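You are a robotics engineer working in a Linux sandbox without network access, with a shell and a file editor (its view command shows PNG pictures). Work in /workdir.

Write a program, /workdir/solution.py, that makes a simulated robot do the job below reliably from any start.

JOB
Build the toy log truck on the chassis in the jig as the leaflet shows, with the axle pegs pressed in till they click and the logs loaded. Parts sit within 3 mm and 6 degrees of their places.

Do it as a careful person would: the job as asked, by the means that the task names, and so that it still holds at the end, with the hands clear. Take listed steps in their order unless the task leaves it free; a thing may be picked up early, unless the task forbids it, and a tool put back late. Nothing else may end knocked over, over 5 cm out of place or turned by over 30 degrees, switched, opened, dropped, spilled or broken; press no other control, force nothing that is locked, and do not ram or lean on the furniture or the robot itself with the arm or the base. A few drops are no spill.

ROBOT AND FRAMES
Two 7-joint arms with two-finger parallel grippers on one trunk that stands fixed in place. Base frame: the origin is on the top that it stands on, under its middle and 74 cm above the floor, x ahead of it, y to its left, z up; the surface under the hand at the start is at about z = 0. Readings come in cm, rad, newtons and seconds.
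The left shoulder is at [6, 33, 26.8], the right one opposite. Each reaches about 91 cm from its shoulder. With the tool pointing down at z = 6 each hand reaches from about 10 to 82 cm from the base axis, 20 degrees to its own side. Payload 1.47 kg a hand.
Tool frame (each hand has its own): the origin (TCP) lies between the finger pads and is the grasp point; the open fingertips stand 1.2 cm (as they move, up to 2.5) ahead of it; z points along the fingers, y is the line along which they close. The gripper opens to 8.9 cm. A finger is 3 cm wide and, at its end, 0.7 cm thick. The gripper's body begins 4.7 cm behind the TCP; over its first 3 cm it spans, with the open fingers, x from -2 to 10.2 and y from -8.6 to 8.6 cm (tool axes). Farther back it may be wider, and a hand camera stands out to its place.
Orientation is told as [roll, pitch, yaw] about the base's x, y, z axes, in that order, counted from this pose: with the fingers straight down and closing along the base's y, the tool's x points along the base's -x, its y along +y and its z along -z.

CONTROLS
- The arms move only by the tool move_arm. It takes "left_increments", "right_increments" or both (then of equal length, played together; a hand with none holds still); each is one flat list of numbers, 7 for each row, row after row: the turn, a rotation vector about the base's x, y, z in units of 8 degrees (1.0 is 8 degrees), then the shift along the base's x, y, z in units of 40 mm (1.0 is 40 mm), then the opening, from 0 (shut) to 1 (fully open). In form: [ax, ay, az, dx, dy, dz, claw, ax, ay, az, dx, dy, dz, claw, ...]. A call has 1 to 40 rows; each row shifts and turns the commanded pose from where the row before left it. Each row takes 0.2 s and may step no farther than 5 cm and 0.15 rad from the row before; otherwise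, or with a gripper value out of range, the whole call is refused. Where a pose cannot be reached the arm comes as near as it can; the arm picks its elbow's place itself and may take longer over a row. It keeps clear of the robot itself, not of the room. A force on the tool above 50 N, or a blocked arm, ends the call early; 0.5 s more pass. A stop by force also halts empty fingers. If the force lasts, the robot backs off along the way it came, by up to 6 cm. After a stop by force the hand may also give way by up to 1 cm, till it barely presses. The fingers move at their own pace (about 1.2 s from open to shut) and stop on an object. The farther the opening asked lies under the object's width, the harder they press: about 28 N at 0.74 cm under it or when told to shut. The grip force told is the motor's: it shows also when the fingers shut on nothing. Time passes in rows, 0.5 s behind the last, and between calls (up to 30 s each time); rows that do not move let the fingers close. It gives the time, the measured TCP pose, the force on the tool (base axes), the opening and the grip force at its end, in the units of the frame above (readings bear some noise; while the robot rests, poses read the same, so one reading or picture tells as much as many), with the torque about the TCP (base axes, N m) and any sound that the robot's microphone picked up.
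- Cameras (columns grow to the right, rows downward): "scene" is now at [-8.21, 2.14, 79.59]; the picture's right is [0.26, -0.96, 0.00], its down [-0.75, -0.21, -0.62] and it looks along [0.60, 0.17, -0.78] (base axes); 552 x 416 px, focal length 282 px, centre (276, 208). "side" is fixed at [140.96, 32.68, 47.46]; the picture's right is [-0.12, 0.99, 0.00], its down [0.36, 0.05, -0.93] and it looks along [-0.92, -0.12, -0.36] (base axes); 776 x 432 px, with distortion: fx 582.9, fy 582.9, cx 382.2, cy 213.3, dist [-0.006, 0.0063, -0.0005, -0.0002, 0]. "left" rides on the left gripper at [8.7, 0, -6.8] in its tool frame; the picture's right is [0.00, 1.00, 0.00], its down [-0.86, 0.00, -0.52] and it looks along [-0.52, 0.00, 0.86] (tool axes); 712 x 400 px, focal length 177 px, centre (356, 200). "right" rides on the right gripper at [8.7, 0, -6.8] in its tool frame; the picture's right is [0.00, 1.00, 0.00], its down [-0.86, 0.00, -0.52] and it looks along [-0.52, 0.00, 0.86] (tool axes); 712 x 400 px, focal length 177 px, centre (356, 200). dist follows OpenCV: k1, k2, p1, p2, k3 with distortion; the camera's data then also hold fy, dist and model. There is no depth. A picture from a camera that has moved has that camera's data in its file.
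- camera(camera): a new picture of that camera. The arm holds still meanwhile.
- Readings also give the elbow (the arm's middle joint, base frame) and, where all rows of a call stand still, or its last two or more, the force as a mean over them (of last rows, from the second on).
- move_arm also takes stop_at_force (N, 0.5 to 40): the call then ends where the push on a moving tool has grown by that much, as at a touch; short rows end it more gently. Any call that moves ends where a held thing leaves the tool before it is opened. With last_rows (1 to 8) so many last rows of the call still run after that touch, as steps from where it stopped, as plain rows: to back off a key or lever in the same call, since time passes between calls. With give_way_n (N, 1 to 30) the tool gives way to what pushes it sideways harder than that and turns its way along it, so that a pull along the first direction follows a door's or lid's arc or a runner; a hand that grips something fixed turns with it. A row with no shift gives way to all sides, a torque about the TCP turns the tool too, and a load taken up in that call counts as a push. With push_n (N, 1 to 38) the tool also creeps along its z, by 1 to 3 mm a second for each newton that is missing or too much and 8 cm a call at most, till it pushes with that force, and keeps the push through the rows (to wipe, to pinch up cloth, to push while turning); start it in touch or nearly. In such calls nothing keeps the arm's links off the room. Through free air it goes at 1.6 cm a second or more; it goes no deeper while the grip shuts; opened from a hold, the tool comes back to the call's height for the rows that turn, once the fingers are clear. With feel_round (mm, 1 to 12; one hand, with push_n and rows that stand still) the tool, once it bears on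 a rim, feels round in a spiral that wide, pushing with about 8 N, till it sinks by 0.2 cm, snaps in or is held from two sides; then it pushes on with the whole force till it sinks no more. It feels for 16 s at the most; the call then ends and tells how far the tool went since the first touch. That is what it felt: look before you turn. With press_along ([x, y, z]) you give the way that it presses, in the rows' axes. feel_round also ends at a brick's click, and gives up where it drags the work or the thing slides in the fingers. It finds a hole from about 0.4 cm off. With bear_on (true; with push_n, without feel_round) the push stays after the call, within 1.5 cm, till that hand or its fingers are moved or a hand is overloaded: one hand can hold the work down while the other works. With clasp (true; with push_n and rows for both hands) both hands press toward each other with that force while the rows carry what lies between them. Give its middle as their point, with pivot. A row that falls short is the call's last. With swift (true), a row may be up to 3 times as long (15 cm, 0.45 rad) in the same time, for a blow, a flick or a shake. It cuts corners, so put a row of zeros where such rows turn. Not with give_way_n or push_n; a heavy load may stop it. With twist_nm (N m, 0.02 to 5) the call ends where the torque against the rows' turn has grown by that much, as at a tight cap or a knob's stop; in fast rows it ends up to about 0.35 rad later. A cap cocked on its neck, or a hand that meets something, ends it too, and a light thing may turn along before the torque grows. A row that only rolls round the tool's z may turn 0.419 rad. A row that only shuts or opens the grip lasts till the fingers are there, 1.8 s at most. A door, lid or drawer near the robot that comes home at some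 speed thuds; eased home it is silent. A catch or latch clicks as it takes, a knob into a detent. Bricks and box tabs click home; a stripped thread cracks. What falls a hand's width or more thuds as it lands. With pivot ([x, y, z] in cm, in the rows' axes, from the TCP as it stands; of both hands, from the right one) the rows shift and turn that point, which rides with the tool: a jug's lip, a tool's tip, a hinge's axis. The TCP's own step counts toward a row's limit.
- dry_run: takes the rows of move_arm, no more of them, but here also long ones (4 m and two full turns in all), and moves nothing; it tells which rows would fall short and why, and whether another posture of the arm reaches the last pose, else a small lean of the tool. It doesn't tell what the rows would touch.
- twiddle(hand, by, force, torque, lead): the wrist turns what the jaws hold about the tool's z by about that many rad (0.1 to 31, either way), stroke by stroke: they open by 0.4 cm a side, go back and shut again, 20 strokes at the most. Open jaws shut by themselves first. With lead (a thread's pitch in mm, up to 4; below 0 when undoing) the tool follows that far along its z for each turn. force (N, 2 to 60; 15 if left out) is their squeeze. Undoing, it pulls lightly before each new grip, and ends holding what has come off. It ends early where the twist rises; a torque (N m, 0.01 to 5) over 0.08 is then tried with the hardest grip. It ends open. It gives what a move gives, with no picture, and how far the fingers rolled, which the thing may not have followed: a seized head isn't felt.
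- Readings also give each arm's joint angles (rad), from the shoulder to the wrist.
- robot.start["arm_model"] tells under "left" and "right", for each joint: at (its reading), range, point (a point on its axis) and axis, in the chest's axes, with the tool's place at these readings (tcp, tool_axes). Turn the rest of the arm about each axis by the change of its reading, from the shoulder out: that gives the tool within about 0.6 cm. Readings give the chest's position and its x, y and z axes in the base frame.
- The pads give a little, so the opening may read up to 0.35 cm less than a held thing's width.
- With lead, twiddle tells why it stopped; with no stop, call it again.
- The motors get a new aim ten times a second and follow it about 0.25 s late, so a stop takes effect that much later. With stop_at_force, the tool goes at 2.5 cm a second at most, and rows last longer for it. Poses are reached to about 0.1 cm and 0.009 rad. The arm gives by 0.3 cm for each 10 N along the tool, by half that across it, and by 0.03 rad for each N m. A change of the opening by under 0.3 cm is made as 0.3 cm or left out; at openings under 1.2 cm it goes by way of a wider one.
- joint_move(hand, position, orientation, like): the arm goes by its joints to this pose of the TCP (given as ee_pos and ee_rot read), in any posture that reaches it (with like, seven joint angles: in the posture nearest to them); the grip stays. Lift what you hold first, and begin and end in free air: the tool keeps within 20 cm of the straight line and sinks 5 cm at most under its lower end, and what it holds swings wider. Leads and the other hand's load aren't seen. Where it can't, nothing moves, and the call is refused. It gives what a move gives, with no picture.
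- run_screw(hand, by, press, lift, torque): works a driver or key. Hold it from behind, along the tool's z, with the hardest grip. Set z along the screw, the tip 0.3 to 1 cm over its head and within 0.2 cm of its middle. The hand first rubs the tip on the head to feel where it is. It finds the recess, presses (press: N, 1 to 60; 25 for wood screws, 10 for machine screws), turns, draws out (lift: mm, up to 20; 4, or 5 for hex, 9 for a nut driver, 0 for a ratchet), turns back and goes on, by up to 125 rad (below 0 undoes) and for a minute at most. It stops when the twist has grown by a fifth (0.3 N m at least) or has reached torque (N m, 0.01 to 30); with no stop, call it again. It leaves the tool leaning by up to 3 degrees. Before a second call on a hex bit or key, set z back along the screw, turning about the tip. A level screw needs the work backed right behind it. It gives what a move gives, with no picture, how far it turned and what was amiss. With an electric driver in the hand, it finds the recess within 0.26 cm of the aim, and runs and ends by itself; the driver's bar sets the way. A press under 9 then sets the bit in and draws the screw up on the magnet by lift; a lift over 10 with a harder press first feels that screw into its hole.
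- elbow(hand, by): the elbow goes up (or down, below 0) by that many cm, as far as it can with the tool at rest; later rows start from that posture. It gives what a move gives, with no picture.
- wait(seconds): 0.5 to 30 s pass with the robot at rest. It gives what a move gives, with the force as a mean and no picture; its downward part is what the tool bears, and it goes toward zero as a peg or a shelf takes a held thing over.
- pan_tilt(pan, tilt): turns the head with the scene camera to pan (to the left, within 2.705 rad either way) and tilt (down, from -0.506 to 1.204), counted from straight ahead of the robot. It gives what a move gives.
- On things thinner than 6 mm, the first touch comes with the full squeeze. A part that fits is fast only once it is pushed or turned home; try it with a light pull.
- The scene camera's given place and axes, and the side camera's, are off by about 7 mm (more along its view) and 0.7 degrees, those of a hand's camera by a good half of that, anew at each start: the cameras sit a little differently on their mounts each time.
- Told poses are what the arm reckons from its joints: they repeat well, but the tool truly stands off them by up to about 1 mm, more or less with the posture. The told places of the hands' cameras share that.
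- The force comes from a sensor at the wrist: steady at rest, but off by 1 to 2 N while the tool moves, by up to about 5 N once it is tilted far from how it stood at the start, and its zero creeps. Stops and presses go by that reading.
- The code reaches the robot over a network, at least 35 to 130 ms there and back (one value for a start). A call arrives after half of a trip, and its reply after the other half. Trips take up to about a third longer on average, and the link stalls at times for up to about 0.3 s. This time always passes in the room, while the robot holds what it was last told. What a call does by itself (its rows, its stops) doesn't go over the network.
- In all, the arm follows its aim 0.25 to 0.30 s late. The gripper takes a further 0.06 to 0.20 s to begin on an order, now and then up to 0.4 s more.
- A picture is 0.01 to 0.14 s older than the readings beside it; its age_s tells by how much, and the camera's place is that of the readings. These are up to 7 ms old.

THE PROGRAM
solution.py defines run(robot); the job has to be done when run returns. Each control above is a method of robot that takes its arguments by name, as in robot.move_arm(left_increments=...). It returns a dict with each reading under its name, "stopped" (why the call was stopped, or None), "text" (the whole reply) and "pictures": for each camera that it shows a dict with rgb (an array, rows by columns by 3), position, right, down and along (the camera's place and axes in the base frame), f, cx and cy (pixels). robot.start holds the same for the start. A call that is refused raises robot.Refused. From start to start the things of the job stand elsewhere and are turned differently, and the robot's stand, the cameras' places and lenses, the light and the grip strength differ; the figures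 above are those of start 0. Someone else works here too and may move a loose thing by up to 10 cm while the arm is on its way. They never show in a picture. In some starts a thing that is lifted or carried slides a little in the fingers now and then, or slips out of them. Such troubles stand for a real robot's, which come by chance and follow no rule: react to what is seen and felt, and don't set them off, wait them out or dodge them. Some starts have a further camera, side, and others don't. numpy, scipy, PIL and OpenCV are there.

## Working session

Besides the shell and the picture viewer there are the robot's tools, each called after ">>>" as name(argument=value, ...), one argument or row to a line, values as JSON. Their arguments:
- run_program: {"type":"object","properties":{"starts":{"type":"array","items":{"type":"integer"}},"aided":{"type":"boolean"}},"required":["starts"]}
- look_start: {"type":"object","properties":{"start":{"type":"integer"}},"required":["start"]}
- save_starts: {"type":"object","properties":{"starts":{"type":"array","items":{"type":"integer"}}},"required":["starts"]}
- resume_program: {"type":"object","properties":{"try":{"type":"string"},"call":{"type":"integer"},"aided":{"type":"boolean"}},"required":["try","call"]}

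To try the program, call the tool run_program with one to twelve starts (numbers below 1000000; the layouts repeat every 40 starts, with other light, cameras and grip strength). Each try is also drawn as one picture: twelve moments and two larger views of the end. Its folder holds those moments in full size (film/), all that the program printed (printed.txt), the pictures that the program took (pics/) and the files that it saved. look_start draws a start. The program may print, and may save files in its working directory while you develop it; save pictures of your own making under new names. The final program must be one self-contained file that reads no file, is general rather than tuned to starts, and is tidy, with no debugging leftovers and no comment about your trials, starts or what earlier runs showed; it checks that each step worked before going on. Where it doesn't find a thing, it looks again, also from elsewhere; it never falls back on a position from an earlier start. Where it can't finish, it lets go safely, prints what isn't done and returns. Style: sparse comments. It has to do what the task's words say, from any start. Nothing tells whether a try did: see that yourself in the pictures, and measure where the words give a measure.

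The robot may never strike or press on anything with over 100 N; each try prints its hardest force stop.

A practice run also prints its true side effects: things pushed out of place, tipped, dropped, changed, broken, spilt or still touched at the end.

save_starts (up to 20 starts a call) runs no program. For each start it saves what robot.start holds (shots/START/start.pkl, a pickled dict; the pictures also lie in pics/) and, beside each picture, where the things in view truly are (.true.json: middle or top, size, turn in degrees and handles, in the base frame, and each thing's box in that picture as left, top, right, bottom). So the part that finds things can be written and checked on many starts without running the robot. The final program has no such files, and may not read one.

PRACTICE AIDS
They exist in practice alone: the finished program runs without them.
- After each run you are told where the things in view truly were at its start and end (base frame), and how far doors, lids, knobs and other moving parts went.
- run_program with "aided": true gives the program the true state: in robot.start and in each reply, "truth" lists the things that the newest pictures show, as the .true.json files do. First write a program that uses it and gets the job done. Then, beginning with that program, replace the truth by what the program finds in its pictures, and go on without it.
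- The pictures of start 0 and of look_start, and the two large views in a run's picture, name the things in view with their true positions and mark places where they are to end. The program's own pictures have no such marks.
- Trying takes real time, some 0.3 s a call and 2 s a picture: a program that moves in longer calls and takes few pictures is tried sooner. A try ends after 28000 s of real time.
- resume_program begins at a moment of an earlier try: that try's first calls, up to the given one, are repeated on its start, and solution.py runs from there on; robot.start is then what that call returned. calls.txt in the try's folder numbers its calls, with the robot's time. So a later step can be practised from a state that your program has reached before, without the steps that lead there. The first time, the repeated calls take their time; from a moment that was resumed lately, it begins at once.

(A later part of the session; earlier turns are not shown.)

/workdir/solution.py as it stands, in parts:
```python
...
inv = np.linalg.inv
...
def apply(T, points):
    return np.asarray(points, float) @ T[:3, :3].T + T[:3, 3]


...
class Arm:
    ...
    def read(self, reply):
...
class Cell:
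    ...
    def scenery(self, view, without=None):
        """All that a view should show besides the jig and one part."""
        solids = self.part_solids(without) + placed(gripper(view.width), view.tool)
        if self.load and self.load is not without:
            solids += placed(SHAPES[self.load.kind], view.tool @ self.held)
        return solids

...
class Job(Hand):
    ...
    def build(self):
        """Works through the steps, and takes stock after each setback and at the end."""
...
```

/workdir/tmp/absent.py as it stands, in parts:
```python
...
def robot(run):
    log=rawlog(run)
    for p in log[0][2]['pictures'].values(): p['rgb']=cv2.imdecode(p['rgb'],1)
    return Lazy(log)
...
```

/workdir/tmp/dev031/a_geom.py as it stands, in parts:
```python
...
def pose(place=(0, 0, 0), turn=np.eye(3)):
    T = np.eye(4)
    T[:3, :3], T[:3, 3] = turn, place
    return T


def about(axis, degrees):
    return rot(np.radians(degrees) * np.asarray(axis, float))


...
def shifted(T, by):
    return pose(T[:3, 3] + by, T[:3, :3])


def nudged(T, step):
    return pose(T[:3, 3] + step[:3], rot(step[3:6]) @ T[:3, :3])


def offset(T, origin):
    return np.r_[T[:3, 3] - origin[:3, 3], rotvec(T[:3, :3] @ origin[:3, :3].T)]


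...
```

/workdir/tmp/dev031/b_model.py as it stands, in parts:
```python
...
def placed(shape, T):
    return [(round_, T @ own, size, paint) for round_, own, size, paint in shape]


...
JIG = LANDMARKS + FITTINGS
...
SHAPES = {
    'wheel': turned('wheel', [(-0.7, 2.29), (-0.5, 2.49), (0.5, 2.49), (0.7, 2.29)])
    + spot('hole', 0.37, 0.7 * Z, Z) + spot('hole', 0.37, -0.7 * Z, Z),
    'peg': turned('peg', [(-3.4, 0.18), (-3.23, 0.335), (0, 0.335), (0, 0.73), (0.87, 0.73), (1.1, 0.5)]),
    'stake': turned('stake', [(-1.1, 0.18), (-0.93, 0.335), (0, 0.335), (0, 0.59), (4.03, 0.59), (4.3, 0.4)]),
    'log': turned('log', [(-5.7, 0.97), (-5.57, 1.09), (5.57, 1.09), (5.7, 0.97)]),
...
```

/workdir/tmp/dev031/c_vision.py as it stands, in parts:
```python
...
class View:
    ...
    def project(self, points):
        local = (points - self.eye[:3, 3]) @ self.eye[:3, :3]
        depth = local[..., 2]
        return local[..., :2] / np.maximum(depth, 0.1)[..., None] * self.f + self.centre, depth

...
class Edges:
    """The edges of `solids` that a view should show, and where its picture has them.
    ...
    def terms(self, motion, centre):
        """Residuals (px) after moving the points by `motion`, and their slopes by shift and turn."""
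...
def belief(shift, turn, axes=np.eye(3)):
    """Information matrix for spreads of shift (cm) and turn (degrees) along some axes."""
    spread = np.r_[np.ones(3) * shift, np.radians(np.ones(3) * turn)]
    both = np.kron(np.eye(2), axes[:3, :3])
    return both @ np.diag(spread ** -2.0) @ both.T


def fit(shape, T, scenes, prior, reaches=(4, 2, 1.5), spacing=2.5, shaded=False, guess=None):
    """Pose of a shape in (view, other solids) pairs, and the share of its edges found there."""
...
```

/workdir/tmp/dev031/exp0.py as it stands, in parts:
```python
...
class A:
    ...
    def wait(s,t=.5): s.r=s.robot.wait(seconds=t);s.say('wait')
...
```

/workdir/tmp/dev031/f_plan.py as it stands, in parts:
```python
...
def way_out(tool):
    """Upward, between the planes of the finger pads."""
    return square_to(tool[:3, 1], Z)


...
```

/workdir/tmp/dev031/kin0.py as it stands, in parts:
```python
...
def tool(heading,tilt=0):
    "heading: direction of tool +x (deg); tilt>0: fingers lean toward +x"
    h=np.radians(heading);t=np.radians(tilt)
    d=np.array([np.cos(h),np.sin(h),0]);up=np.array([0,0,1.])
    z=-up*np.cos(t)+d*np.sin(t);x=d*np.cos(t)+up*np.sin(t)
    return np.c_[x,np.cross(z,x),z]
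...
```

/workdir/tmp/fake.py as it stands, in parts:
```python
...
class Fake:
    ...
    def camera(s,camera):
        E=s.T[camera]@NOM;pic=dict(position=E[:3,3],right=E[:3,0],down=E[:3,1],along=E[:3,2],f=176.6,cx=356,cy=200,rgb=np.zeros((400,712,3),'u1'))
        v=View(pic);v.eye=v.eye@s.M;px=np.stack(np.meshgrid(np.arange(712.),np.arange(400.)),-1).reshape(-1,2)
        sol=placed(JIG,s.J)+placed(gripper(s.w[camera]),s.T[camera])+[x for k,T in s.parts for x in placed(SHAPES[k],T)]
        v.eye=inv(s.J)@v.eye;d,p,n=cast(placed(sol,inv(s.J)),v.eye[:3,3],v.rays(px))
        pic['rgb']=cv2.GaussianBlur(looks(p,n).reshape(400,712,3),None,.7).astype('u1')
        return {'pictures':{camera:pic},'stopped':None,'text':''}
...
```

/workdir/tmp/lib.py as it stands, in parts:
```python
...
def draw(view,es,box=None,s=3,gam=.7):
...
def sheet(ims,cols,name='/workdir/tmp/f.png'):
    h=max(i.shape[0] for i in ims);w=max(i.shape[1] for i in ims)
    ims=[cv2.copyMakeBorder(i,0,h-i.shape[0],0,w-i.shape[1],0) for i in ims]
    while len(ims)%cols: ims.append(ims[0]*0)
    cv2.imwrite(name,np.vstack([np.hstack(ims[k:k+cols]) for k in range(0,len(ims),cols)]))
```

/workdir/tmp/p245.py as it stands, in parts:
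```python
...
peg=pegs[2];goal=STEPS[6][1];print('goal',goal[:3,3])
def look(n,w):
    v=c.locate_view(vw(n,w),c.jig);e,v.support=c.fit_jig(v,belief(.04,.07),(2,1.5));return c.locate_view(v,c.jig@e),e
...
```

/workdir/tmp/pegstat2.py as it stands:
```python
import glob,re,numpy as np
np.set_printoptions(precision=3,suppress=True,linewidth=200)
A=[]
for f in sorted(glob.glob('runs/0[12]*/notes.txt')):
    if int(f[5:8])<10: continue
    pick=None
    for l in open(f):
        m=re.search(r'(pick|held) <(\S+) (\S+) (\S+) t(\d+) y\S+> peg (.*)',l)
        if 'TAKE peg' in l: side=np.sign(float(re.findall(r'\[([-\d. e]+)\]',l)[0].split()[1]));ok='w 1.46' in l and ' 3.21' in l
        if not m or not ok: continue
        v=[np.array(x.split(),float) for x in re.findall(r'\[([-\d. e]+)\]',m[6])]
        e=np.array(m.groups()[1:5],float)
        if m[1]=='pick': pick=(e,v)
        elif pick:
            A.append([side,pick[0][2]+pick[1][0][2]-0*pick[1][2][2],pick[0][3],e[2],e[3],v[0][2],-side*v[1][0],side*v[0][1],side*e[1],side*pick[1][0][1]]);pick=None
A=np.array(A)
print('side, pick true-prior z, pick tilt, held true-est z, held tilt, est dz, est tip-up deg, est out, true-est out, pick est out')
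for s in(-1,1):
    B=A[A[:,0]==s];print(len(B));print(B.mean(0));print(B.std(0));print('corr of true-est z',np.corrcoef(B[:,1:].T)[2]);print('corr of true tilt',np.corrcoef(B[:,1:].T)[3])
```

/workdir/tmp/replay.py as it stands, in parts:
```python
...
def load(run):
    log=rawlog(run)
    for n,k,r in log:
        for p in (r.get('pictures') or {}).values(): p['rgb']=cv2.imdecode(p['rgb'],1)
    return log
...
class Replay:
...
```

```bash
cd /workdir && sed -n '/TAKE peg/,$p' runs/032_start245/notes.txt | sed 's/  */ /g' | cut -c1-150 | grep -v "creep" | head -70
```

```text
[97 135s] TAKE peg [ 6.5 -19. 3.21] px -1.20 depth 1.15 head -90 lean 15 roll 0 st 0.86 bend 0.70 tw 44 cost 2.3 w 1.46 room 1.6
[100 140s] pick <0.04 0.04 0.03 t90 y-179> peg [-0.03 -0.01 -0.01] [ 1.4 0. -0.5] 0.94 jig [0.04 0.02 0.01] 0.87
[106 149s] held <0.01 -0.01 -0.07 t90 y-178> peg [0.02 0.01 0.09] [ 1.3 -0. 0.2] 0.96 jig [ 0.05 -0. 0.01] 0.91
[114 157s] insert peg [-0.04 0. 0.16] [-0.5 0. -0. ] -0.02 F [-1.8 -7.4 -0.9] w 1.45
[129 173s] TEXT move_arm heard: snap
[130 174s] pressed peg [-0.01 0.14 -0.02] [-0.8 -0.3 -0.6] 1.00 F [-1.1 -8.1 0.9] w 0.0
[134 177s] TAKE peg [ 11.5 -19. 3.21] px -1.20 depth 1.15 head -90 lean 15 roll 0 st 0.91 bend 0.80 tw 47 cost 2.4 w 1.46 room 1.6
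[137 181s] pick <-0.01 0.07 0.00 t91 y-178> peg [-0.03 -0.03 0.02] [ 1.7 -0. -0.2] 0.96 jig [0.02 0.06 0.02] 0.85
[143 190s] held <0.03 -0.07 0.09 t90 y-179> peg [0.01 0.03 0.18] [ 2.3 -0. 0.2] 0.97 jig [0.02 0.01 0.02] 0.82
[151 198s] insert peg [-0.02 -0.06 0.13] [-0.7 -0.2 -0.4] 0.04 F [-0.3 -5.4 -0.7] w 1.45
[166 215s] TEXT move_arm heard: snap
[167 216s] pressed peg [ 0. 0.16 -0.01] [-0.5 -0. -0.4] 1.00 F [-0.5 -8.3 1. ] w 0.0
[171 219s] TAKE peg [ 6.5 19. 3.21] px 0.95 depth 1.15 head -90 lean 0 roll 0 st 0.52 bend 0.52 tw 66 cost 1.8 w 1.46 room 1.6
[174 223s] pick <0.01 -0.02 0.10 t91 y-179> peg [ 0.05 0.06 -0. ] [ 2.4 0. -1.7] 0.97 jig [0.01 0.01 0.01] 0.98
[179 232s] held <-0.07 -0.00 0.03 t90 y-181> peg [ 0.05 -0. 0.05] [-0.4 0. 0.3] 0.84 jig [-0.02 0. 0.02] 0.81
[188 241s] insert peg [-0.03 0.05 0.06] [0.6 0.4 0.2] 0.04 F [ 1.3 7.1 -0.5] w 1.45
[202 256s] TEXT move_arm heard: snap
[203 257s] pressed peg [-0.01 -0.09 0.01] [0.6 0.3 0.4] 1.00 F [ 0.3 8.3 -1. ] w 0.0
[207 260s] TAKE peg [11.5 19. 3.21] px 0.95 depth 1.15 head -90 lean 0 roll 0 st 0.59 bend 0.57 tw 69 cost 1.9 w 1.46 room 1.6
[210 264s] pick <-0.06 -0.03 0.11 t91 y-179> peg [0.07 0.07 0. ] [ 2.5 0. -1.7] 0.94 jig [-0.02 0.02 0.02] 0.71
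[216 273s] held <0.01 0.05 0.02 t92 y-176> peg [-0. 0.02 0.12] [-2.1 -0. -0.5] 0.95 jig [-0. 0.03 0.01] 0.87
[223 280s] insert peg [0.03 0.04 0.09] [0.2 0. 0.1] 0.04 F [-0.2 3.7 0.7] w 1.45
[238 296s] TEXT move_arm heard: snap
[239 297s] pressed peg [ 0.03 -0.13 -0.03] [ 0.2 -0.2 0.4] 1.00 F [0.5 8.4 0.1] w 0.0
[259 329s] OVERVIEW [0.88 0.9 0.92 0.78 0.9 ]
[259 329s] stock <-0.02 -0.05 0.07 t90 y0> wheel [-0.02 0.1 -0.03] [0.8 0.1 0.2] 0.84 jig [ 0.03 0.05 -0.01] 0.88
[259 329s] stock <0.03 0.01 0.11 t90 y-181> wheel [ 0. 0.06 -0.04] [ 0.8 -0. -0.2] 0.79 jig [ 0.03 0.05 -0.01] 0.88
[259 329s] stock <-0.09 0.02 0.05 t90 y0> wheel [0.03 0.02 0. ] [-0.1 0. -1.2] 0.90 jig [ 0.03 0.05 -0.01] 0.88
[259 329s] stock <-0.04 -0.02 0.09 t90 y-180> wheel [ 0.05 -0.06 -0.03] [-1.3 0. 0.5] 0.92 jig [ 0.03 0.05 -0.01] 0.88
[259 329s] stock <0.01 0.09 0.04 t0 y90> stake [ 0.01 -0.12 0.01] [-2.3 -0.2 -0. ] 0.79 jig [ 0.03 0.05 -0.01] 0.88
[259 329s] stock <0.09 0.17 -0.04 t0 y90> stake [-0.05 -0.08 0.08] [ 2.5 -1.5 -0. ] 0.68 jig [ 0.03 0.05 -0.01] 0.88
[259 329s] stock <0.03 0.05 -0.00 t0 y90> stake [-0.01 -0.1 0.05] [-2.3 0.2 0. ] 0.83 jig [ 0.03 0.05 -0.01] 0.88
[259 329s] stock <0.08 0.17 -0.02 t0 y90> stake [-0.04 -0.08 0.07] [ 3. -1.3 0. ] 0.71 jig [ 0.03 0.05 -0.01] 0.88
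[259 329s] stock <0.03 -0.06 0.05 t90 y90> log [-0.07 0.09 0.01] [ 0. -0.1 -0.1] 0.88 jig [ 0.03 0.05 -0.01] 0.88
[259 329s] stock <0.00 -0.02 -0.01 t90 y90> log [-0.05 0.06 0.08] [ 0. 0.3 -0.2] 0.76 jig [ 0.03 0.05 -0.01] 0.88
[259 329s] stock <-0.07 -0.06 0.05 t90 y90> log [-0.02 0.09 0.03] [-0. 0.2 0.2] 0.88 jig [ 0.03 0.05 -0.01] 0.88
[259 329s] stock <0.08 0.00 -0.03 t16 y-121> cab [ 0.05 -0.04 -0.04] [-0.3 -0.6 0.4] 0.88 jig [ 0.03 0.05 -0.01] 0.88
[260 331s] END [] [54.1, 28.62, -0.06] [-0.04 0.06 44.9 ]
[260 331s] real 838 MB 241
```

```bash
cd /workdir && export OMP_NUM_THREADS=1 OPENBLAS_NUM_THREADS=1 && python3 tmp/calls.py 032_start245 172 203 | cut -c1-170; grep JIG runs/032_start245/notes.txt; cat tmp/probe.py
```

```text
172 move 10 [ 6.45 20.38 11.45] z [-0.  0. -1.] F [ 0.1 -0.1  0.2] M [ 0.04  0.01 -0.02] w 3.09 0.1 ask [3.06]  
173 move 2 [ 6.54 20.32  8.99] z [-0.    0.01 -1.  ] F [-0.2 -0.2 -0.1] M [ 0.02 -0.04  0.  ] w 3.09 0.0 ask [3.06]  
174 camera
175 move 2 [ 6.53 20.35  4.49] z [-0.  0. -1.] F [-0.1 -0.1  0.2] M [ 0.01 -0.02  0.  ] w 3.09 0.0 ask [3.06]  
176 move 1 [ 6.53 20.35  4.5 ] z [-0.  0. -1.] F [-0.1  0.   0.3] M [-0.   -0.03 -0.01] w 1.47 23.8 ask [0.56]  
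177 move 12 [-6.16 11.38  7.62] z [-0.    0.01 -1.  ] F [ 0.1 -0.1  0. ] M [0.01 0.01 0.  ] w 1.47 23.9 ask [0.56]  
178 move 2 [-6.09 11.39  5.17] z [-0.  0. -1.] F [-0.1  0.1 -0.1] M [-0.   -0.01  0.  ] w 1.47 23.7 ask [0.56]  
179 camera
180 move 1 [-6.25 10.3   5.2 ] z [-0.    0.01 -1.  ] F [ 0.1 -0.  -0.2] M [-0.01  0.02 -0.01] w 1.47 23.7 ask [0.56]  
181 move 1 [-6.25 10.34  5.28] z [-0.    0.01 -1.  ] F [-0.1 -0.1 -0.1] M [ 0.02 -0.02 -0.01] w 1.47 23.9 ask [0.56]  
182 move 10 [-6.21  8.63  5.3 ] z [ 0.    0.01 -1.  ] F [ 0.4 -1.6  0. ] M [-0.06 -0.01  0.01] w 1.45 23.2 ask [0.56] stopped in row 10 (left hand): 
183 move 1 [-6.24  8.58  5.3 ] z [-0.    0.01 -1.  ] F [0.6 0.9 0.5] M [-0.05  0.02  0.01] w 1.45 24.1 ask [0.56]  
184 move 1 [-6.23  8.31  5.28] z [-0.    0.01 -1.  ] F [1.3 2.7 0.4] M [ 0.01 -0.    0.03] w 1.45 23.4 ask [0.56]  
185 move 1 [-6.24  8.23  5.25] z [-0.    0.01 -1.  ] F [0.6 2.6 0.8] M [0.01 0.01 0.01] w 1.45 23.1 ask [0.56]  
186 move 1 [-6.26  8.13  5.22] z [-0.    0.02 -1.  ] F [0.8 4.4 0.4] M [0.04 0.02 0.02] w 1.45 23.2 ask [0.56]  
187 move 1 [-6.28  8.09  5.22] z [-0.    0.02 -1.  ] F [1.6 5.5 0.6] M [0.08 0.01 0.05] w 1.45 23.6 ask [0.56]  
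188 move 1 [-6.27  8.04  5.23] z [-0.01  0.02 -1.  ] F [ 1.3  7.1 -0.5] M [ 0.11 -0.    0.05] w 1.45 23.3 ask [0.56]  
189 move 1 [-6.27  8.08  5.21] z [ 0.    0.01 -1.  ] F [ 2.  -2.  -1.1] M [-0.01  0.01  0.07] w 1.45 23.4 ask [0.56]  
190 move 1 [-6.28  8.09  5.21] z [ 0.    0.01 -1.  ] F [ 0.1  0.1 -0.1] M [-0.01  0.03 -0.01] w 2.31 0.0 ask [2.26]  
191 move 3 [-6.36  8.16 10.19] z [ 0.    0.01 -1.  ] F [ 0.1  0.5 -0.3] M [-0.06  0.01 -0.01] w 2.31 0.1 ask [2.26]  
192 move 1 [-6.34  8.13 10.21] z [ 0.    0.01 -1.  ] F [ 0.1  0.3 -0.4] M [-0.04  0.02 -0.01] w 0.0 20.8 ask [0.]  
193 move 3 [-6.22 10.66  5.01] z [-0.  0. -1.] F [-0.1 -0.2  0. ] M [ 0.04 -0.02  0.  ] w 0.0 20.6 ask [0.]  
194 move 4 [-6.22  9.52  5.04] z [-0.  0. -1.] F [ 0.   0.  -0.2] M [-0.01  0.   -0.01] w 0.0 20.5 ask [0.]  
195 move 1 [-6.19  9.3   5.  ] z [-0.  0. -1.] F [-0.6  1.8  0.2] M [ 0.04 -0.02 -0.01] w 0.0 22.0 ask [0.]  
196 move 1 [-6.22  9.28  5.01] z [-0.01  0.01 -1.  ] F [ 0.2  6.4 -0.1] M [ 0.11 -0.02  0.  ] w 0.0 22.1 ask [0.]  
197 move 1 [-6.21  9.19  4.98] z [-0.01  0.01 -1.  ] F [ 0.4 10.2  0.3] M [0.07 0.01 0.  ] w 0.0 21.8 ask [0.]  
198 move 1 [-6.19  9.14  5.01] z [-0.01  0.01 -1.  ] F [ 0.  11.5  0.1] M [ 0.08 -0.   -0.01] w 0.0 22.3 ask [0.]  
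199 move 1 [-6.19  8.8   5.06] z [-0.01  0.01 -1.  ] F [ 0.1  8.2 -0.7] M [ 0.08  0.01 -0.02] w 0.0 21.9 ask [0.]  
200 move 1 [-6.23  8.59  5.  ] z [-0.01  0.01 -1.  ] F [0.4 8.2 0.2] M [0.06 0.01 0.  ] w 0.0 22.2 ask [0.]  
201 move 1 [-6.22  8.31  5.09] z [-0.01  0.01 -1.  ] F [ 0.2  8.1 -0.6] M [ 0.08 -0.    0.  ] w 0.0 21.6 ask [0.]  
202 move 1 [-6.19  8.04  5.04] z [-0.01  0.01 -1.  ] F [ 0.   8.2 -0.4] M [ 0.07  0.03 -0.01] w 0.0 21.8 ask [0.]  snap
203 move 1 [-6.22  7.87  5.06] z [-0.01  0.01 -1.  ] F [ 0.4  8.3 -1. ] M [ 0.08  0.02 -0.02] w 0.0 21.9 ask [0.]  
[20 36s] JIG [54.1, 28.62, -0.06] [-0.04  0.06 44.9 ] cam [ 8.99  0.11 -7.02] [0.82 0.88 0.95 0.8  0.85]
def run(robot):
    s = robot.start
    print({k: s[k] for k in s if k.startswith('left_') and 'joint' not in k and 'elbow' not in k})
    for t in robot.camera(camera='left')['truth']:
        if ('peg' in t['name'] or 'wheel' in t['name']) and abs(t['centre'][0] - 46) < 4 and abs(t['centre'][1] - 28) < 4:
            print({k: v for k, v in t.items() if k != 'box'})
```

```bash
cd /workdir && cat > tmp/probe.py <<'E'
import numpy as np
from scipy.spatial.transform import Rotation as R
np.set_printoptions(precision=2, suppress=True, linewidth=200)
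def run(robot):
    s = robot.start
    print(sorted(s))
    J = R.from_euler('z', 44.9, degrees=True).as_matrix(); o = np.array([54.1, 28.62, -0.06])
    r = robot.wait(seconds=0.5)
    T = J.T @ R.from_euler('xyz', r['left_ee_rot']).as_matrix() @ np.diag([-1., 1, -1])
    print('tool', (np.array(r['left_ee_pos']) - o) @ J, 'z', T[:, 2], 'x', T[:, 0], 'F', np.array(r['left_force']) @ J, r['left_width'], r['left_grasp_force'])
    for t in robot.camera(camera='left')['truth']:
        if ('peg' in t['name'] or 'wheel' in t['name']) and abs(t['centre'][0] - 45) < 6 and abs(t['centre'][1] - 29) < 6:
            print(t['name'], (np.array(t['centre']) - o) @ J, {k: v for k, v in t.items() if k not in ('box', 'name')})
E
cp tmp/probe.py solution.py
```

```text
(no output)
```

>>> resume_program(
  try="031_start245",
  call=175,
  aided=true,
)

```text
start 245: the program ran to its end; ended at 238 s after 2 calls; force stops 0; side effects: truck peg is still touched; picture: runs/033_start245/film.png
truly, at the start (base frame, cm): log truck cab middle [84.6, 20.5, 4.1], turned -77.0 degrees; walnut truck wheel middle [66.8, 15.9, 3.9], turned 45.0 degrees; walnut truck wheel middle [41.3, 41.3, 3.9], turned 45.0 degrees; walnut truck wheel middle [61.1, 10.2, 3.9], turned 45.0 degrees; walnut truck wheel middle [35.7, 35.7, 3.9], turned 45.0 degrees; red stake middle [72.1, 10.6, 4.3], turned 135.0 degrees; red stake middle [68.2, 6.7, 4.3], turned 135.0 degrees; red stake middle [76.0, 6.7, 4.3], turned 135.0 degrees; red stake middle [72.1, 2.8, 4.3], turned 135.0 degrees; oak toy log middle [31.2, 41.7, 2.5], turned 135.0 degrees; oak toy log middle [27.3, 45.6, 2.5], turned 135.0 degrees; oak toy log middle [39.3, 54.0, 2.5], turned 135.0 degrees; headed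 axle peg middle [74.9, 24.1, 3.2], turned -136.0 degrees; headed axle peg middle [49.6, 49.4, 3.2], turned -135.0 degrees; headed axle peg middle [71.3, 20.6, 3.2], turned -136.0 degrees; headed axle peg middle [46.1, 45.9, 3.2], turned -135.0 degrees
truly, at the end (base frame, cm): log truck cab middle [84.6, 20.5, 4.1], turned -77.0 degrees; walnut truck wheel middle [61.9, 30.1, 3.9], turned -125.0 degrees; walnut truck wheel middle [55.5, 36.5, 3.9], turned -135.0 degrees; walnut truck wheel middle [53.0, 21.0, 3.9], turned 46.0 degrees; walnut truck wheel middle [46.4, 27.5, 3.9], turned 45.0 degrees; red stake middle [72.1, 10.6, 4.3], turned 135.0 degrees; red stake middle [68.2, 6.7, 4.3], turned 135.0 degrees; red stake middle [76.0, 6.7, 4.3], turned 135.0 degrees; red stake middle [72.1, 2.8, 4.3], turned 135.0 degrees; oak toy log middle [31.2, 41.7, 2.5], turned 135.0 degrees; oak toy log middle [27.3, 45.6, 2.5], turned 135.0 degrees; oak toy log middle [39.3, 54.0, 2.5], turned 135.0 degrees; headed axle peg middle [61.7, 30.5, 3.9], turned -135.0 degrees; headed axle peg middle [49.6, 49.4, 3.2], turned -134.0 degrees; headed axle peg middle [52.7, 21.3, 3.9], turned -134.0 degrees; headed axle peg middle [43.6, 30.4, 3.4], turned -152.0 degrees
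['arm_model', 'chest axes', 'chest position', 'head pan, tilt', 'left_ee_pos', 'left_ee_rot', 'left_elbow', 'left_force', 'left_grasp_force', 'left_joint angles', 'left_width', 'left_wrist_torque', 'pictures', 'right_ee_pos', 'right_ee_rot', 'right_elbow', 'right_force', 'right_grasp_force', 'right_joint angles', 'right_width', 'right_wrist_torque', 'stopped', 't', 'taken', 'text', 'truth']
tool [-6.19 11.08  5.21] z [ 0. -0. -1.] x [ 0. -1.  0.] F [-0.07  0.07  0.  ] 1.45 23.3
walnut truck wheel [-6.24  4.64  3.96] {'centre': [46.4, 27.5, 3.9], 'size': [5.0, 5.0, 1.4], 'yaw': 45.0, 'tilt': 90, 'foot_top_z': [0.7, 7.1]}
headed axle peg [-6.18  8.67  3.46] {'centre': [43.6, 30.4, 3.4], 'size': [1.5, 1.5, 4.5], 'yaw': -152.0, 'tilt': 86, 'foot_top_z': [2.3, 4.4]}
```

```bash
cd /workdir && cp fin/solution.py solution.py; cat tmp/held.py; sed -n 160,235p dev/h_job.py; python3 tmp/pegstat2.py; grep -l SLID runs/*/notes.txt | wc -l; grep -h -B1 "SLID" runs/0[123]*/notes.txt | grep "<" | sed 's/  */ /g; s/ jig.*//' | head -40
```

```text
"""collect in-hand views from logs by replaying the run's own solution: python3 tmp/held.py RUN... -> /tmp/held_RUN.pkl"""
import sys,glob,pickle,importlib.util,os,io,contextlib,copy
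exec(open('/workdir/tmp/replay.py').read())
for run in sys.argv[1:]:
    spec=importlib.util.spec_from_file_location('sol',f'/workdir/runs/{run}/solution.py');S=importlib.util.module_from_spec(spec);spec.loader.exec_module(S)
    log=load(run);r=Replay(log);out=[]
    class J(S.Job):
        def note(s,tag,part,T,ref,value,view):
            if view is not None and part is not None and tag in('held','SLID','pick','done','found'):
                d=dict(vars(view));d['rgb']=r.i
                out.append(dict(tag=tag,call=r.i,kind=part.kind,T=T,ref=ref,value=value,view=d,held=s.held,others=S.JIG+s.scenery(view,part),parts=[(p.kind,p.pose,p is part) for p in s.parts]))
    try:
        with contextlib.redirect_stdout(io.StringIO()): J(r).build()
    except End as e: print('end',e)
    print(run,r.i,len(log),len(out));pickle.dump(out,open(f'/tmp/held_{run}.pkl','wb'))
        for kind, goal in STEPS:
            if kind == part.kind == 'peg' and np.isfinite(standing_out(part.pose, goal)):
                return (4.2 - standing_out(part.pose, goal)) * goal[:3, 2]
        return (LEAD[part.kind] + 1.0) * Z

    def check_load(self):
        """Looks how the part sits in the fingers, and tells whether it has slid there."""
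        view, part = self.look(), self.load
        T, up = view.tool @ self.gripped, way_out(view.tool)
        pinch = pose(apply(T, self.pinch), np.column_stack([np.cross(view.tool[:3, 1], up), view.tool[:3, 1], up]))
        shape, scenes = placed(SHAPES[part.kind], inv(pinch) @ T), [(view, JIG + self.scenery(view, part))]
        firm, loose = belief((0.04, 0.05, 0.1), (0.5, 2, 0.5), pinch), belief((0.08, 0.03, 0.5), (0.5, 12, 0.5), pinch)
        best, support = fit(shape, pinch, scenes, firm, (4, 2, 1.5), 1.5, True)
        self.note('held', part, best @ inv(pinch) @ T, T, support, view)
        most = max(support + 0.25, 0.55)
        for drop, pitch in itertools.product((0, 0.5, 1), (0, -10, 10, -22, 22)) if most < 1 else []:
            guess = pinch @ pose(-drop * Z, about(Y, pitch))
            seen, support = fit(shape, pinch, scenes, loose, (6, 3, 1.5), 1.5, True, guess)
            support -= 0.03 * drop + 0.002 * abs(pitch)
            if support > most:
                best, most = seen, support
        best = best @ inv(pinch) @ T
        self.held = inv(view.tool) @ best
        slid = not near(part.kind, best, T, 0.25, 3.5)
        if slid:
            self.note('SLID', part, best, T, most, view)
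            self.gripped = self.held
        return slid

    def creep(self, tool, back, unloaded, limit):
        """Pushes on in short steps till the pose, a click or the force limit, and tells what is left.

        On a level way the hand keeps in line; going down it follows what guides it sideways.
        """
        arm, eased = self.arm, 0
        for _ in range(30):
            error, force = offset(tool, arm.pose)[:3], arm.force - unloaded
            left, push = -error @ back, force @ back
            guided = back[2] > 0.5 and norm(force[:2]) > 2.5 and eased < 6
            self.note('creep', self.load, arm.pose, tool, push, None)
            if left < 0.05 or push > limit and not guided or arm.clicked:
                break
            aside = 0.03 * (force - push * back) * guided if back[2] > 0.5 else 0.7 * (error + left * back)
            step = 0 if push > limit else 0.15 if push > limit - 5 else 0.25
            eased += push > limit
            self.go([shifted(arm.target, np.clip(aside, -0.15, 0.15) - step * back)])
        return left

    def put(self, part, end, options):
        """Carries the held part over and seats it, trying round the aim where it does not go in."""
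        arm, kind, lead = self.arm, part.kind, LEAD[part.kind]
        back = end[:3, 2] if kind == 'peg' else Z
        apart = {'wheel': 0.8, 'log': -0.1}.get(kind, 0) * np.sign(round(end[1, 3], 1)) * Y
        self.travel(shifted(end, (lead + 1.3) * back + apart) @ inv(self.held), self.way_off(part))
        clear, tries = lead + 0.25, aims(kind, end)
        for _ in range(len(tries)):
            if self.check_load():
                end, tries = self.replan(options), aims(kind, end)
                self.travel(shifted(end, (lead + 1.3) * back + apart) @ inv(self.held))
                self.check_load()
            tool = shifted(end, tries.pop(0) + apart * (kind == 'log')) @ inv(self.held)
            before = shifted(tool, clear * back)
            self.go([before])
            arm.settle(before, 0.2 if kind == 'log' else np.where(np.abs(back) > 0.5, 0.2, 0.06))
            unloaded, beyond = arm.force, 0.15 * (kind not in ('peg', 'log'))
            self.go([shifted(arm.target, -(clear + beyond) * back)], 0.25, touch=min(PUSH[kind] + 2, 5))
            left = self.creep(shifted(tool, -2 * beyond * back), back, unloaded, PUSH[kind]) - 2 * beyond
            self.note('insert', part, arm.pose @ self.held, end, left, None)
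            if left < SHORT[kind]:
                return self.let_go(arm.pose @ self.held)
            self.go([shifted(tool, (lead + 1.3) * back)], 0.5)
        raise Setback(f'the {kind} does not go in')

    def let_go(self, T):
        arm = self.arm
        self.go([shifted(arm.target, np.clip((arm.pose - arm.target)[:3, 3], -0.5, 0.5) * (norm(arm.force) > 2.5))])
side, pick true-prior z, pick tilt, held true-est z, held tilt, est dz, est tip-up deg, est out, true-est out, pick est out
43
[-1.    -0.037 90.628 -0.065 90.279  0.049  0.9   -0.004  0.009  0.006]
[0.    0.062 0.483 0.052 0.498 0.038 0.432 0.011 0.053 0.025]
corr of true-est z [ 0.664  0.026  1.    -0.124 -0.073  0.22  -0.033  0.157  0.341]
corr of true tilt [ 0.106  0.142 -0.124  1.     0.303  0.476 -0.124 -0.152  0.154]
41
[ 1.    -0.001 91.    -0.076 89.902  0.05   0.578 -0.     0.014  0.046]
[0.    0.059 0.    0.067 0.655 0.044 0.996 0.009 0.062 0.026]
corr of true-est z [ 0.424    nan  1.    -0.036 -0.017 -0.199 -0.039 -0.474 -0.023]
corr of true tilt [-0.111    nan -0.036  1.     0.167 -0.093  0.037  0.125 -0.108]
25
[56 126s] held <-0.14 -0.14 0.04 t2 y90> cab [-0.11 0.04 -0.24] [0.2 2.1 0.2] 0.82
[56 126s] SLID <-0.14 -0.14 0.04 t2 y90> cab [-0.11 0.04 -0.24] [0.2 2.1 0.2] 0.94
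[398 610s] held <-0.12 0.03 -0.09 t0 y90> cab [-0.02 -0.01 -0.52] [0.2 0.5 0.1] 0.96
[398 610s] SLID <-0.12 0.03 -0.09 t0 y90> cab [-0.02 -0.01 -0.52] [0.2 0.5 0.1] 1.08
[252 387s] held <0.03 0.01 -0.02 t90 y2> peg [0.02 0.02 0.06] [-4.1 -0. 0.1] 0.93
[252 387s] SLID <0.03 0.01 -0.02 t90 y2> peg [0.02 0.02 0.06] [-4.1 -0. 0.1] 1.05
[56 130s] held <-0.02 -0.01 -0.05 t86 y99> wheel [-0. 0.05 0.04] [ 4.5 -0. -0. ] 0.89
[56 130s] SLID <-0.02 -0.01 -0.05 t86 y99> wheel [-0. 0.05 0.04] [ 4.5 -0. -0. ] 1.01
[509 772s] held <-0.04 0.07 -0.10 t1 y128> stake [ 0.01 -0.01 0.11] [-0.7 -1.2 0. ] 0.75
[509 772s] SLID <-0.12 0.12 -0.17 t1 y128> stake [ 0.16 -0.09 0.19] [-1.8 -3.1 -0. ] 0.94
[512 775s] held <-0.11 0.15 -0.14 t3 y113> stake [-0.03 0.02 0. ] [0.4 0.4 0. ] 0.70
[512 775s] SLID <-0.03 0.08 -0.25 t3 y113> stake [-0.18 0.17 0.12] [3.1 3.1 0. ] 0.92
[384 513s] held <-0.09 0.07 -0.15 t90 y90> log [ 0.02 0.06 -0.06] [ 0. -0.6 -0.4] 0.38
[384 513s] SLID <-0.10 0.06 -0.00 t90 y90> log [ 0.03 0.07 -0.2 ] [-0. -7.3 -1.9] 0.71
[450 706s] held <-0.06 0.05 -0.37 t0 y90> cab [ 0.04 -0. -0.04] [ 0.1 -0.8 -0.2] 0.45
[450 706s] SLID <-0.05 0.04 0.00 t0 y90> cab [ 0.02 0.01 -0.41] [ 0.1 -0.6 0. ] 0.78
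[264 364s] held <-0.12 0.18 -0.21 t90 y-181> peg [-0.02 0.02 0.04] [-3.7 -0. -0.2] 0.91
[264 364s] SLID <-0.12 0.18 -0.21 t90 y-181> peg [-0.02 0.02 0.04] [-3.7 -0. -0.2] 1.03
[241 310s] held <-0.07 0.08 0.01 t92 y-174> peg [0.01 0.03 0.14] [-4.4 -0. -0.1] 0.96
[241 310s] SLID <-0.07 0.08 0.01 t92 y-174> peg [0.01 0.03 0.14] [-4.4 -0. -0.1] 1.08
[96 142s] held <0.01 -0.03 -0.00 t90 y0> wheel [-0. 0. 0.03] [-1. 0. -0.2] 0.63
[96 142s] SLID <-0.07 -0.07 0.41 t90 y0> wheel [ 0.08 0.04 -0.38] [ 9.2 -0. 2.5] 0.76
numpy/lib/_function_base_impl.py:3065: RuntimeWarning: invalid value encountered in divide
  c /= stddev[:, None]
numpy/lib/_function_base_impl.py:3066: RuntimeWarning: invalid value encountered in divide
  c /= stddev[None, :]
```

```bash
cd /workdir && export OMP_NUM_THREADS=1 OPENBLAS_NUM_THREADS=1 && mkdir -p /tmp/H && cat > tmp/held2.py <<'E'
"""collect in-hand views by replaying a run's own solution -> /tmp/H/RUN.pkl"""
import sys,glob,pickle,importlib.util,os,io,contextlib,copy
exec(open('/workdir/tmp/replay.py').read())
for run in sys.argv[1:]:
    t0=time.time()
    spec=importlib.util.spec_from_file_location('sol',f'/workdir/runs/{run}/solution.py');S=importlib.util.module_from_spec(spec);spec.loader.exec_module(S)
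    log=load(run);r=Replay(log);out=[]
    class J(getattr(S,'Pegs',S.Job)):
        def take(s,part,plan): s.nth=0;return S.Job.take(s,part,plan)
        def calibrate(s,v): return S.Job.calibrate(s,v)
        def overview(s): return S.Job.overview(s)
        def note(s,tag,part,T,ref,value,view):
            if tag=='held':
                d=dict(vars(view));d['rgb']=cv2.imencode('.png',view.rgb.astype('u1'))[1];s.nth+=1
                truth=[(apply(inv(s.jig),t['centre']),t['tilt']) for t in log[r.i][2].get('truth') or [] if part.kind in t['name'].replace('log truck','') and 'centre' in t]
                out.append(dict(run=run,call=r.i,nth=s.nth,kind=part.kind,T=T,ref=ref,value=value,view=d,pinch=s.pinch,others=S.JIG+s.scenery(view,part),truth=truth,slid=False))
            if tag=='SLID': out[-1]['slid']=True;out[-1]['T']=T
    try:
        with contextlib.redirect_stdout(io.StringIO()): J(r).build()
    except End as e: print('end',e)
    print(run,r.i,len(log),len(out),round(time.time()-t0),flush=True);pickle.dump(out,open(f'/tmp/H/{run}.pkl','wb'))
E
ls runs | sed 's/_.*//' | uniq -c | tr '\n' ';'; ls runs/*/log.pkl | sed 's/runs.//; s/_.*//' | uniq -c | tr '\n' ';'
(timeout 3000 python3 tmp/held2.py 032_start245 $(ls runs | grep ^023_) > /tmp/H/a.txt 2>&1 &) ; (timeout 3000 python3 tmp/held2.py $(ls runs | grep ^024_) $(ls runs | grep ^016_ | head -3) > /tmp/H/b.txt 2>&1 &) ; sleep 240; cat /tmp/H/*.txt
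```

```text
      1 003;      1 004;      1 005;      2 006;      4 007;      8 008;     10 009;      9 010;     10 011;      1 012;      1 013;      8 014;      8 015;     11 016;      2 018;      4 019;      3 021;      3 022;     12 023;     12 024;     12 025;      1 026;      1 027;      1 028;      1 029;      6 030;     12 031;      1 032;      1 033;      1 004;      1 005;      2 006;      4 007;      8 008;      9 009;      9 010;     10 011;      1 012;      1 013;      8 014;      8 015;     11 016;      2 018;      4 019;      3 021;      3 022;     12 023;     12 024;      1 026;      6 030;      1 032;032_start245 259 261 8 16
023_start200 531 533 17 87
023_start201 484 486 22 42
023_start202 451 453 18 49
023_start203 424 426 19 28
024_start212 399 401 16 29
024_start213 419 421 16 26
024_start214 515 517 16 47
024_start215 405 407 16 24
024_start216 392 394 17 27
024_start217 531 533 17 51
024_start218 476 478 20 33
```

```bash
cd /workdir && export OMP_NUM_THREADS=1 OPENBLAS_NUM_THREADS=1 && sleep 200; cat /tmp/H/*.txt | wc -l; cat > tmp/h1.py <<'E'
exec(open('/workdir/tmp/p245.py').read().split("if __name__")[0])
v,e=look(203,1.45)
print(v.tool[:3,3])
part=peg;peg.pose=None
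T=pose((v.tool[0,3],v.tool[1,3]-1.26,v.tool[2,3]-1.24),goal[:3,:3])
d=dict(vars(v));d['rgb']=cv2.imencode('.png',v.rgb.astype('u1'))[1]
pickle.dump([dict(run='031_245',call=203,nth=1,kind='peg',T=shifted(T,-.45*Z),ref=T,value=0,view=d,pinch=np.array([0,0,.45]),others=JIG+c.scenery(v,peg),truth=[],slid=True)],open('/tmp/H/031_245.pkl','wb'))
up=Z;pinch=pose(apply(T,(0,0,.45)),np.column_stack([np.cross(v.tool[:3,1],up),v.tool[:3,1],up]))
shape,scenes=placed(SHAPES['peg'],inv(pinch)@T),[(v,JIG+c.scenery(v,peg))]
firm, loose = belief((0.04, 0.05, 0.1), (0.5, 2, 0.5), pinch), belief((0.08, 0.03, 0.5), (0.5, 12, 0.5), pinch)
b,s=fit(shape,pinch,scenes,firm,(4,2,1.5),1.5,True);o=offset(b,pinch);print('firm',o[:3],np.degrees(o[3:]),s)
ims=[];p=v.project(T[:3,3]-Y)[0].astype(int);bx=(p[0]-40,p[1]-50,p[0]+40,p[1]+40)
ims.append(draw(v,[Edges(v,placed(shape,pinch),scenes[0][1],4,1.5,True)],bx,6))
ims.append(draw(v,[Edges(v,placed(shape,b),scenes[0][1],1.5,1.5,True)],bx,6))
for drop,pitch in itertools.product((0,.5,1),(0,-10,10)):
    b,s=fit(shape,pinch,scenes,loose,(6,3,1.5),1.5,True,pinch@pose(-drop*Z,about(Y,pitch)));o=offset(b,pinch);print(drop,pitch,o[:3],np.degrees(o[3:]),round(s,2))
    if (drop,pitch)==(.5,0): ims.append(draw(v,[Edges(v,placed(shape,b),scenes[0][1],1.5,1.5,True)],bx,6))
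sheet(ims,3)
E
python3 tmp/h1.py
```

```text
26
248.19211
[54.1  28.62  0.07] [ 9.04  0.07 -7.1 ]
goal [-6.2   5.35  3.9 ]
[-6.2  11.13  5.08]
firm [ 0.05 -0.   -0.  ] [ 0.15 -0.    0.28] 0.6448229048226755
0 0 [ 0.04 -0.02 -0.4 ] [-6.34  0.05  0.44] 0.9
0 -10 [ 0.04 -0.03 -0.4 ] [-5.3   0.04  0.47] 0.89
0 10 [ 0.04  0.01 -0.44] [-11.42   0.06   0.3 ] 0.82
0.5 0 [ 0.04 -0.02 -0.4 ] [-6.47  0.05  0.44] 0.9
0.5 -10 [ 0.04 -0.02 -0.4 ] [-6.11  0.05  0.44] 0.9
0.5 10 [ 0.04 -0.01 -0.41] [-7.72  0.06  0.41] 0.89
1 0 [ 0.04 -0.02 -0.4 ] [-6.43  0.05  0.44] 0.9
1 -10 [ 0.04 -0.02 -0.4 ] [-6.19  0.05  0.44] 0.9
1 10 [ 0.04 -0.02 -0.4 ] [-6.38  0.05  0.43] 0.88
```

View /workdir/tmp/f.png

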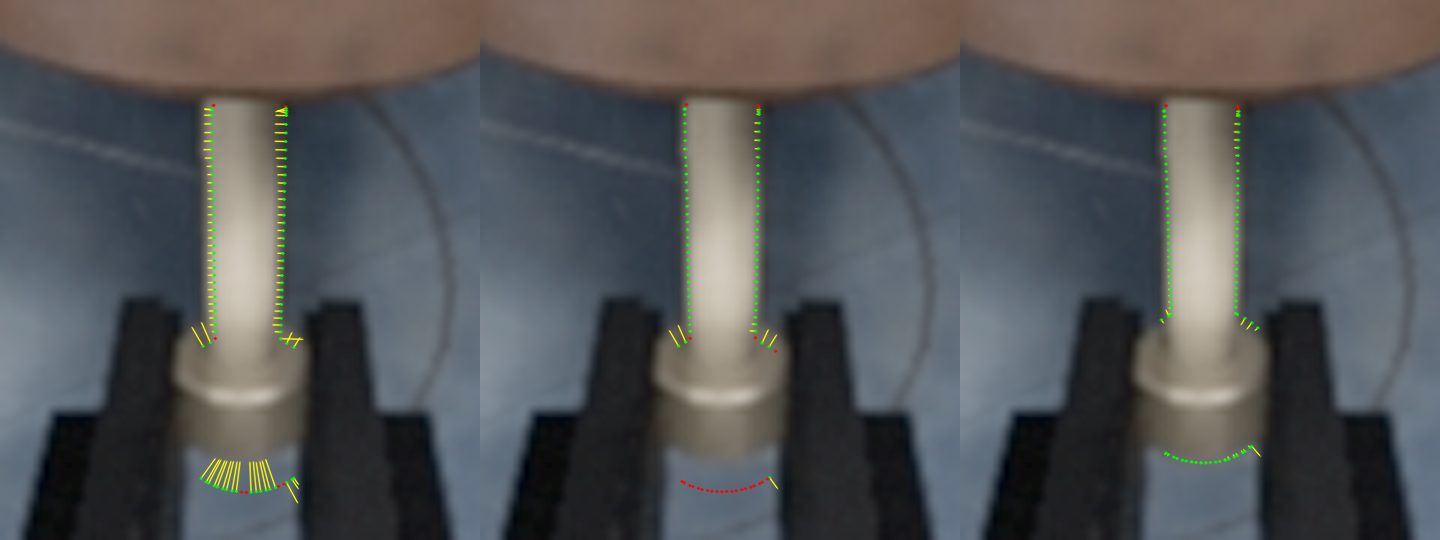

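```bash
cd /workdir && export OMP_NUM_THREADS=1 OPENBLAS_NUM_THREADS=1 && cat /tmp/H/*.txt | wc -l; cat > tmp/h2.py <<'E'
exec(open('/workdir/tmp/lib.py').read())
def fit2(shape, T, scenes, prior, reaches, guess=None):
    expected, T = T, T if guess is None else guess
    for reach in reaches:
        start = T
        found = [Edges(view, placed(shape, T), others, reach, 1.5, True) for view, others in scenes]
        weight = np.concatenate([e.weight for e in found])
        if len(weight) < 6: return T, 0.0, 0.0, 0
        for scale in np.geomspace(reach, max(0.4, reach / 4), 5):
            residual, slopes = map(np.concatenate, zip(*[e.terms(T @ inv(start), T[:3, 3]) for e in found]))
            w = weight / (1 + (residual / scale) ** 2) ** 2 * 1.5 / max(1.0, scale) ** 2
            T = nudged(T, np.linalg.solve(slopes.T * w @ slopes + prior, slopes.T @ (w * residual) - prior @ offset(T, expected)))
    good=np.minimum(1, 2.5 * weight) * np.exp(-(residual / 1.2) ** 4);k=np.abs(slopes[:,:3]@expected[:3,2])
    return T, good.mean(), good@k/k.sum(), k.sum()
def mkview(d):
    v=View.__new__(View);v.__dict__.update(d);v.rgb=cv2.imdecode(d['rgb'],1).astype(np.float32);return v
def hyps(rec,d,p):
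    view=mkview(rec['view']);T=rec['ref'];up=way_out(view.tool)
    pinch=pose(apply(T,rec['pinch']),np.column_stack([np.cross(view.tool[:3,1],up),view.tool[:3,1],up]))
    shape,scenes=placed(SHAPES[rec['kind']],inv(pinch)@T),[(view,rec['others'])]
    real=pinch;base=pinch@pose(d*Z);shape=placed(shape,pose(turn=about(Y,p)));pinch=base
    firm,loose=belief((0.04,0.05,0.1),(0.5,2,0.5),pinch),belief((0.08,0.03,0.5),(0.5,12,0.5),pinch)
    out=[]
    def add(r,drop,pitch):
        e=offset(inv(real)@r[0]@pose(turn=about(Y,p)),np.eye(4));m=offset(inv(pinch)@r[0],np.eye(4))
        out.append([drop,pitch,r[1],r[2],r[3],e[0],e[2],np.degrees(e[4]),m[0],m[2],np.degrees(m[4])])
    add(fit2(shape,pinch,scenes,firm,(4,2,1.5)),-1,0)
    for drop,pitch in itertools.product((0,.5,1),(0,-10,10,-22,22)):
        add(fit2(shape,pinch,scenes,loose,(6,3,1.5),pinch@pose(-drop*Z,about(Y,pitch))),drop,pitch)
    return np.array(out)
if __name__=='__main__':
    part=int(sys.argv[1]);res=[];rng=np.random.default_rng(part)
    for f in sorted(glob.glob('/tmp/H/0*.pkl'))[part::2]:
        t0=time.time()
        for rec in pickle.load(open(f,'rb')):
            for d,p in [(0,0)]+([(rng.uniform(.3,.8),rng.uniform(-8,8))] if rec['nth']==1 and not rec['slid'] else []):
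                res.append(dict(run=rec['run'],call=rec['call'],nth=rec['nth'],kind=rec['kind'],slid=rec['slid'],side=np.sign(rec['ref'][1,3]),d=d,p=p,h=hyps(rec,d,p)))
        print(f,len(res),round(time.time()-t0),flush=True);pickle.dump(res,open(f'/tmp/H/res{part}.pkl','wb'))
E
(timeout 3000 python3 tmp/h2.py 0 > /tmp/H/r0.log 2>&1 &); (timeout 3000 python3 tmp/h2.py 1 > /tmp/H/r1.log 2>&1 &); sleep 200; cat /tmp/H/r?.log
```

```text
27
Traceback (most recent call last):
  File "/workdir/tmp/h2.py", line 37, in <module>
    res.append(dict(run=rec['run'],call=rec['call'],nth=rec['nth'],kind=rec['kind'],slid=rec['slid'],side=np.sign(rec['ref'][1,3]),d=d,p=p,h=hyps(rec,d,p)))
                                                                                                                                             ~~~~^^^^^^^^^
  File "/workdir/tmp/h2.py", line 27, in hyps
    add(fit2(shape,pinch,scenes,firm,(4,2,1.5)),-1,0)
        ~~~~^^^^^^^^^^^^^^^^^^^^^^^^^^^^^^^^^^^
  File "/workdir/tmp/h2.py", line 6, in fit2
    found = [Edges(view, placed(shape, T), others, reach, 1.5, True) for view, others in scenes]
             ~~~~~^^^^^^^^^^^^^^^^^^^^^^^^^^^^^^^^^^^^^^^^^^^^^^^^^^
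  File "/workdir/dev/c_vision.py", line 142, in __init__
    colours = looks(paint, normal, view.white)
                                   ^^^^^^^^^^
AttributeError: 'View' object has no attribute 'white'
Traceback (most recent call last):
  File "/workdir/tmp/h2.py", line 37, in <module>
    res.append(dict(run=rec['run'],call=rec['call'],nth=rec['nth'],kind=rec['kind'],slid=rec['slid'],side=np.sign(rec['ref'][1,3]),d=d,p=p,h=hyps(rec,d,p)))
                                                                                                                                             ~~~~^^^^^^^^^
  File "/workdir/tmp/h2.py", line 27, in hyps
    add(fit2(shape,pinch,scenes,firm,(4,2,1.5)),-1,0)
        ~~~~^^^^^^^^^^^^^^^^^^^^^^^^^^^^^^^^^^^
  File "/workdir/tmp/h2.py", line 6, in fit2
    found = [Edges(view, placed(shape, T), others, reach, 1.5, True) for view, others in scenes]
             ~~~~~^^^^^^^^^^^^^^^^^^^^^^^^^^^^^^^^^^^^^^^^^^^^^^^^^^
  File "/workdir/dev/c_vision.py", line 142, in __init__
    colours = looks(paint, normal, view.white)
                                   ^^^^^^^^^^
AttributeError: 'View' object has no attribute 'white'
```

```bash
cd /workdir && export OMP_NUM_THREADS=1 OPENBLAS_NUM_THREADS=1 && pkill -f held2.py; rm /tmp/H/016*; grep -A3 "^PAINT = " runs/023_start200/solution.py; (timeout 3000 python3 tmp/h2.py 0 > /tmp/H/r0.log 2>&1 &); (timeout 3000 python3 tmp/h2.py 1 > /tmp/H/r1.log 2>&1 &); sleep 120; cat /tmp/H/r?.log
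```

```text
PAINT = {'table': (165, 168, 178), 'floor': (118, 102, 78), 'board': (78, 102, 130), 'jig': (112, 140, 168),
         'chassis': (205, 138, 100), 'hole': (28, 18, 14), 'wheel': (92, 66, 54),
         'peg': (222, 210, 188), 'stake': (182, 76, 56), 'log': (186, 160, 128),
         'cab': (208, 190, 160), 'paper': (245, 245, 242), 'finger': (30, 30, 32), 'hand': (190, 190, 195)}
/tmp/H/023_start200.pkl 34 12
/tmp/H/023_start202.pkl 68 13
/tmp/H/023_start204.pkl 100 13
/tmp/H/023_start206.pkl 140 17
/tmp/H/023_start208.pkl 172 12
/tmp/H/023_start210.pkl 206 14
/tmp/H/024_start212.pkl 238 12
/tmp/H/024_start214.pkl 270 13
/tmp/H/024_start216.pkl 303 13
/tmp/H/023_start201.pkl 39 16
/tmp/H/023_start203.pkl 74 13
/tmp/H/023_start205.pkl 109 15
/tmp/H/023_start207.pkl 141 14
/tmp/H/023_start209.pkl 175 13
/tmp/H/023_start211.pkl 207 13
/tmp/H/024_start213.pkl 239 12
/tmp/H/024_start215.pkl 271 13
```

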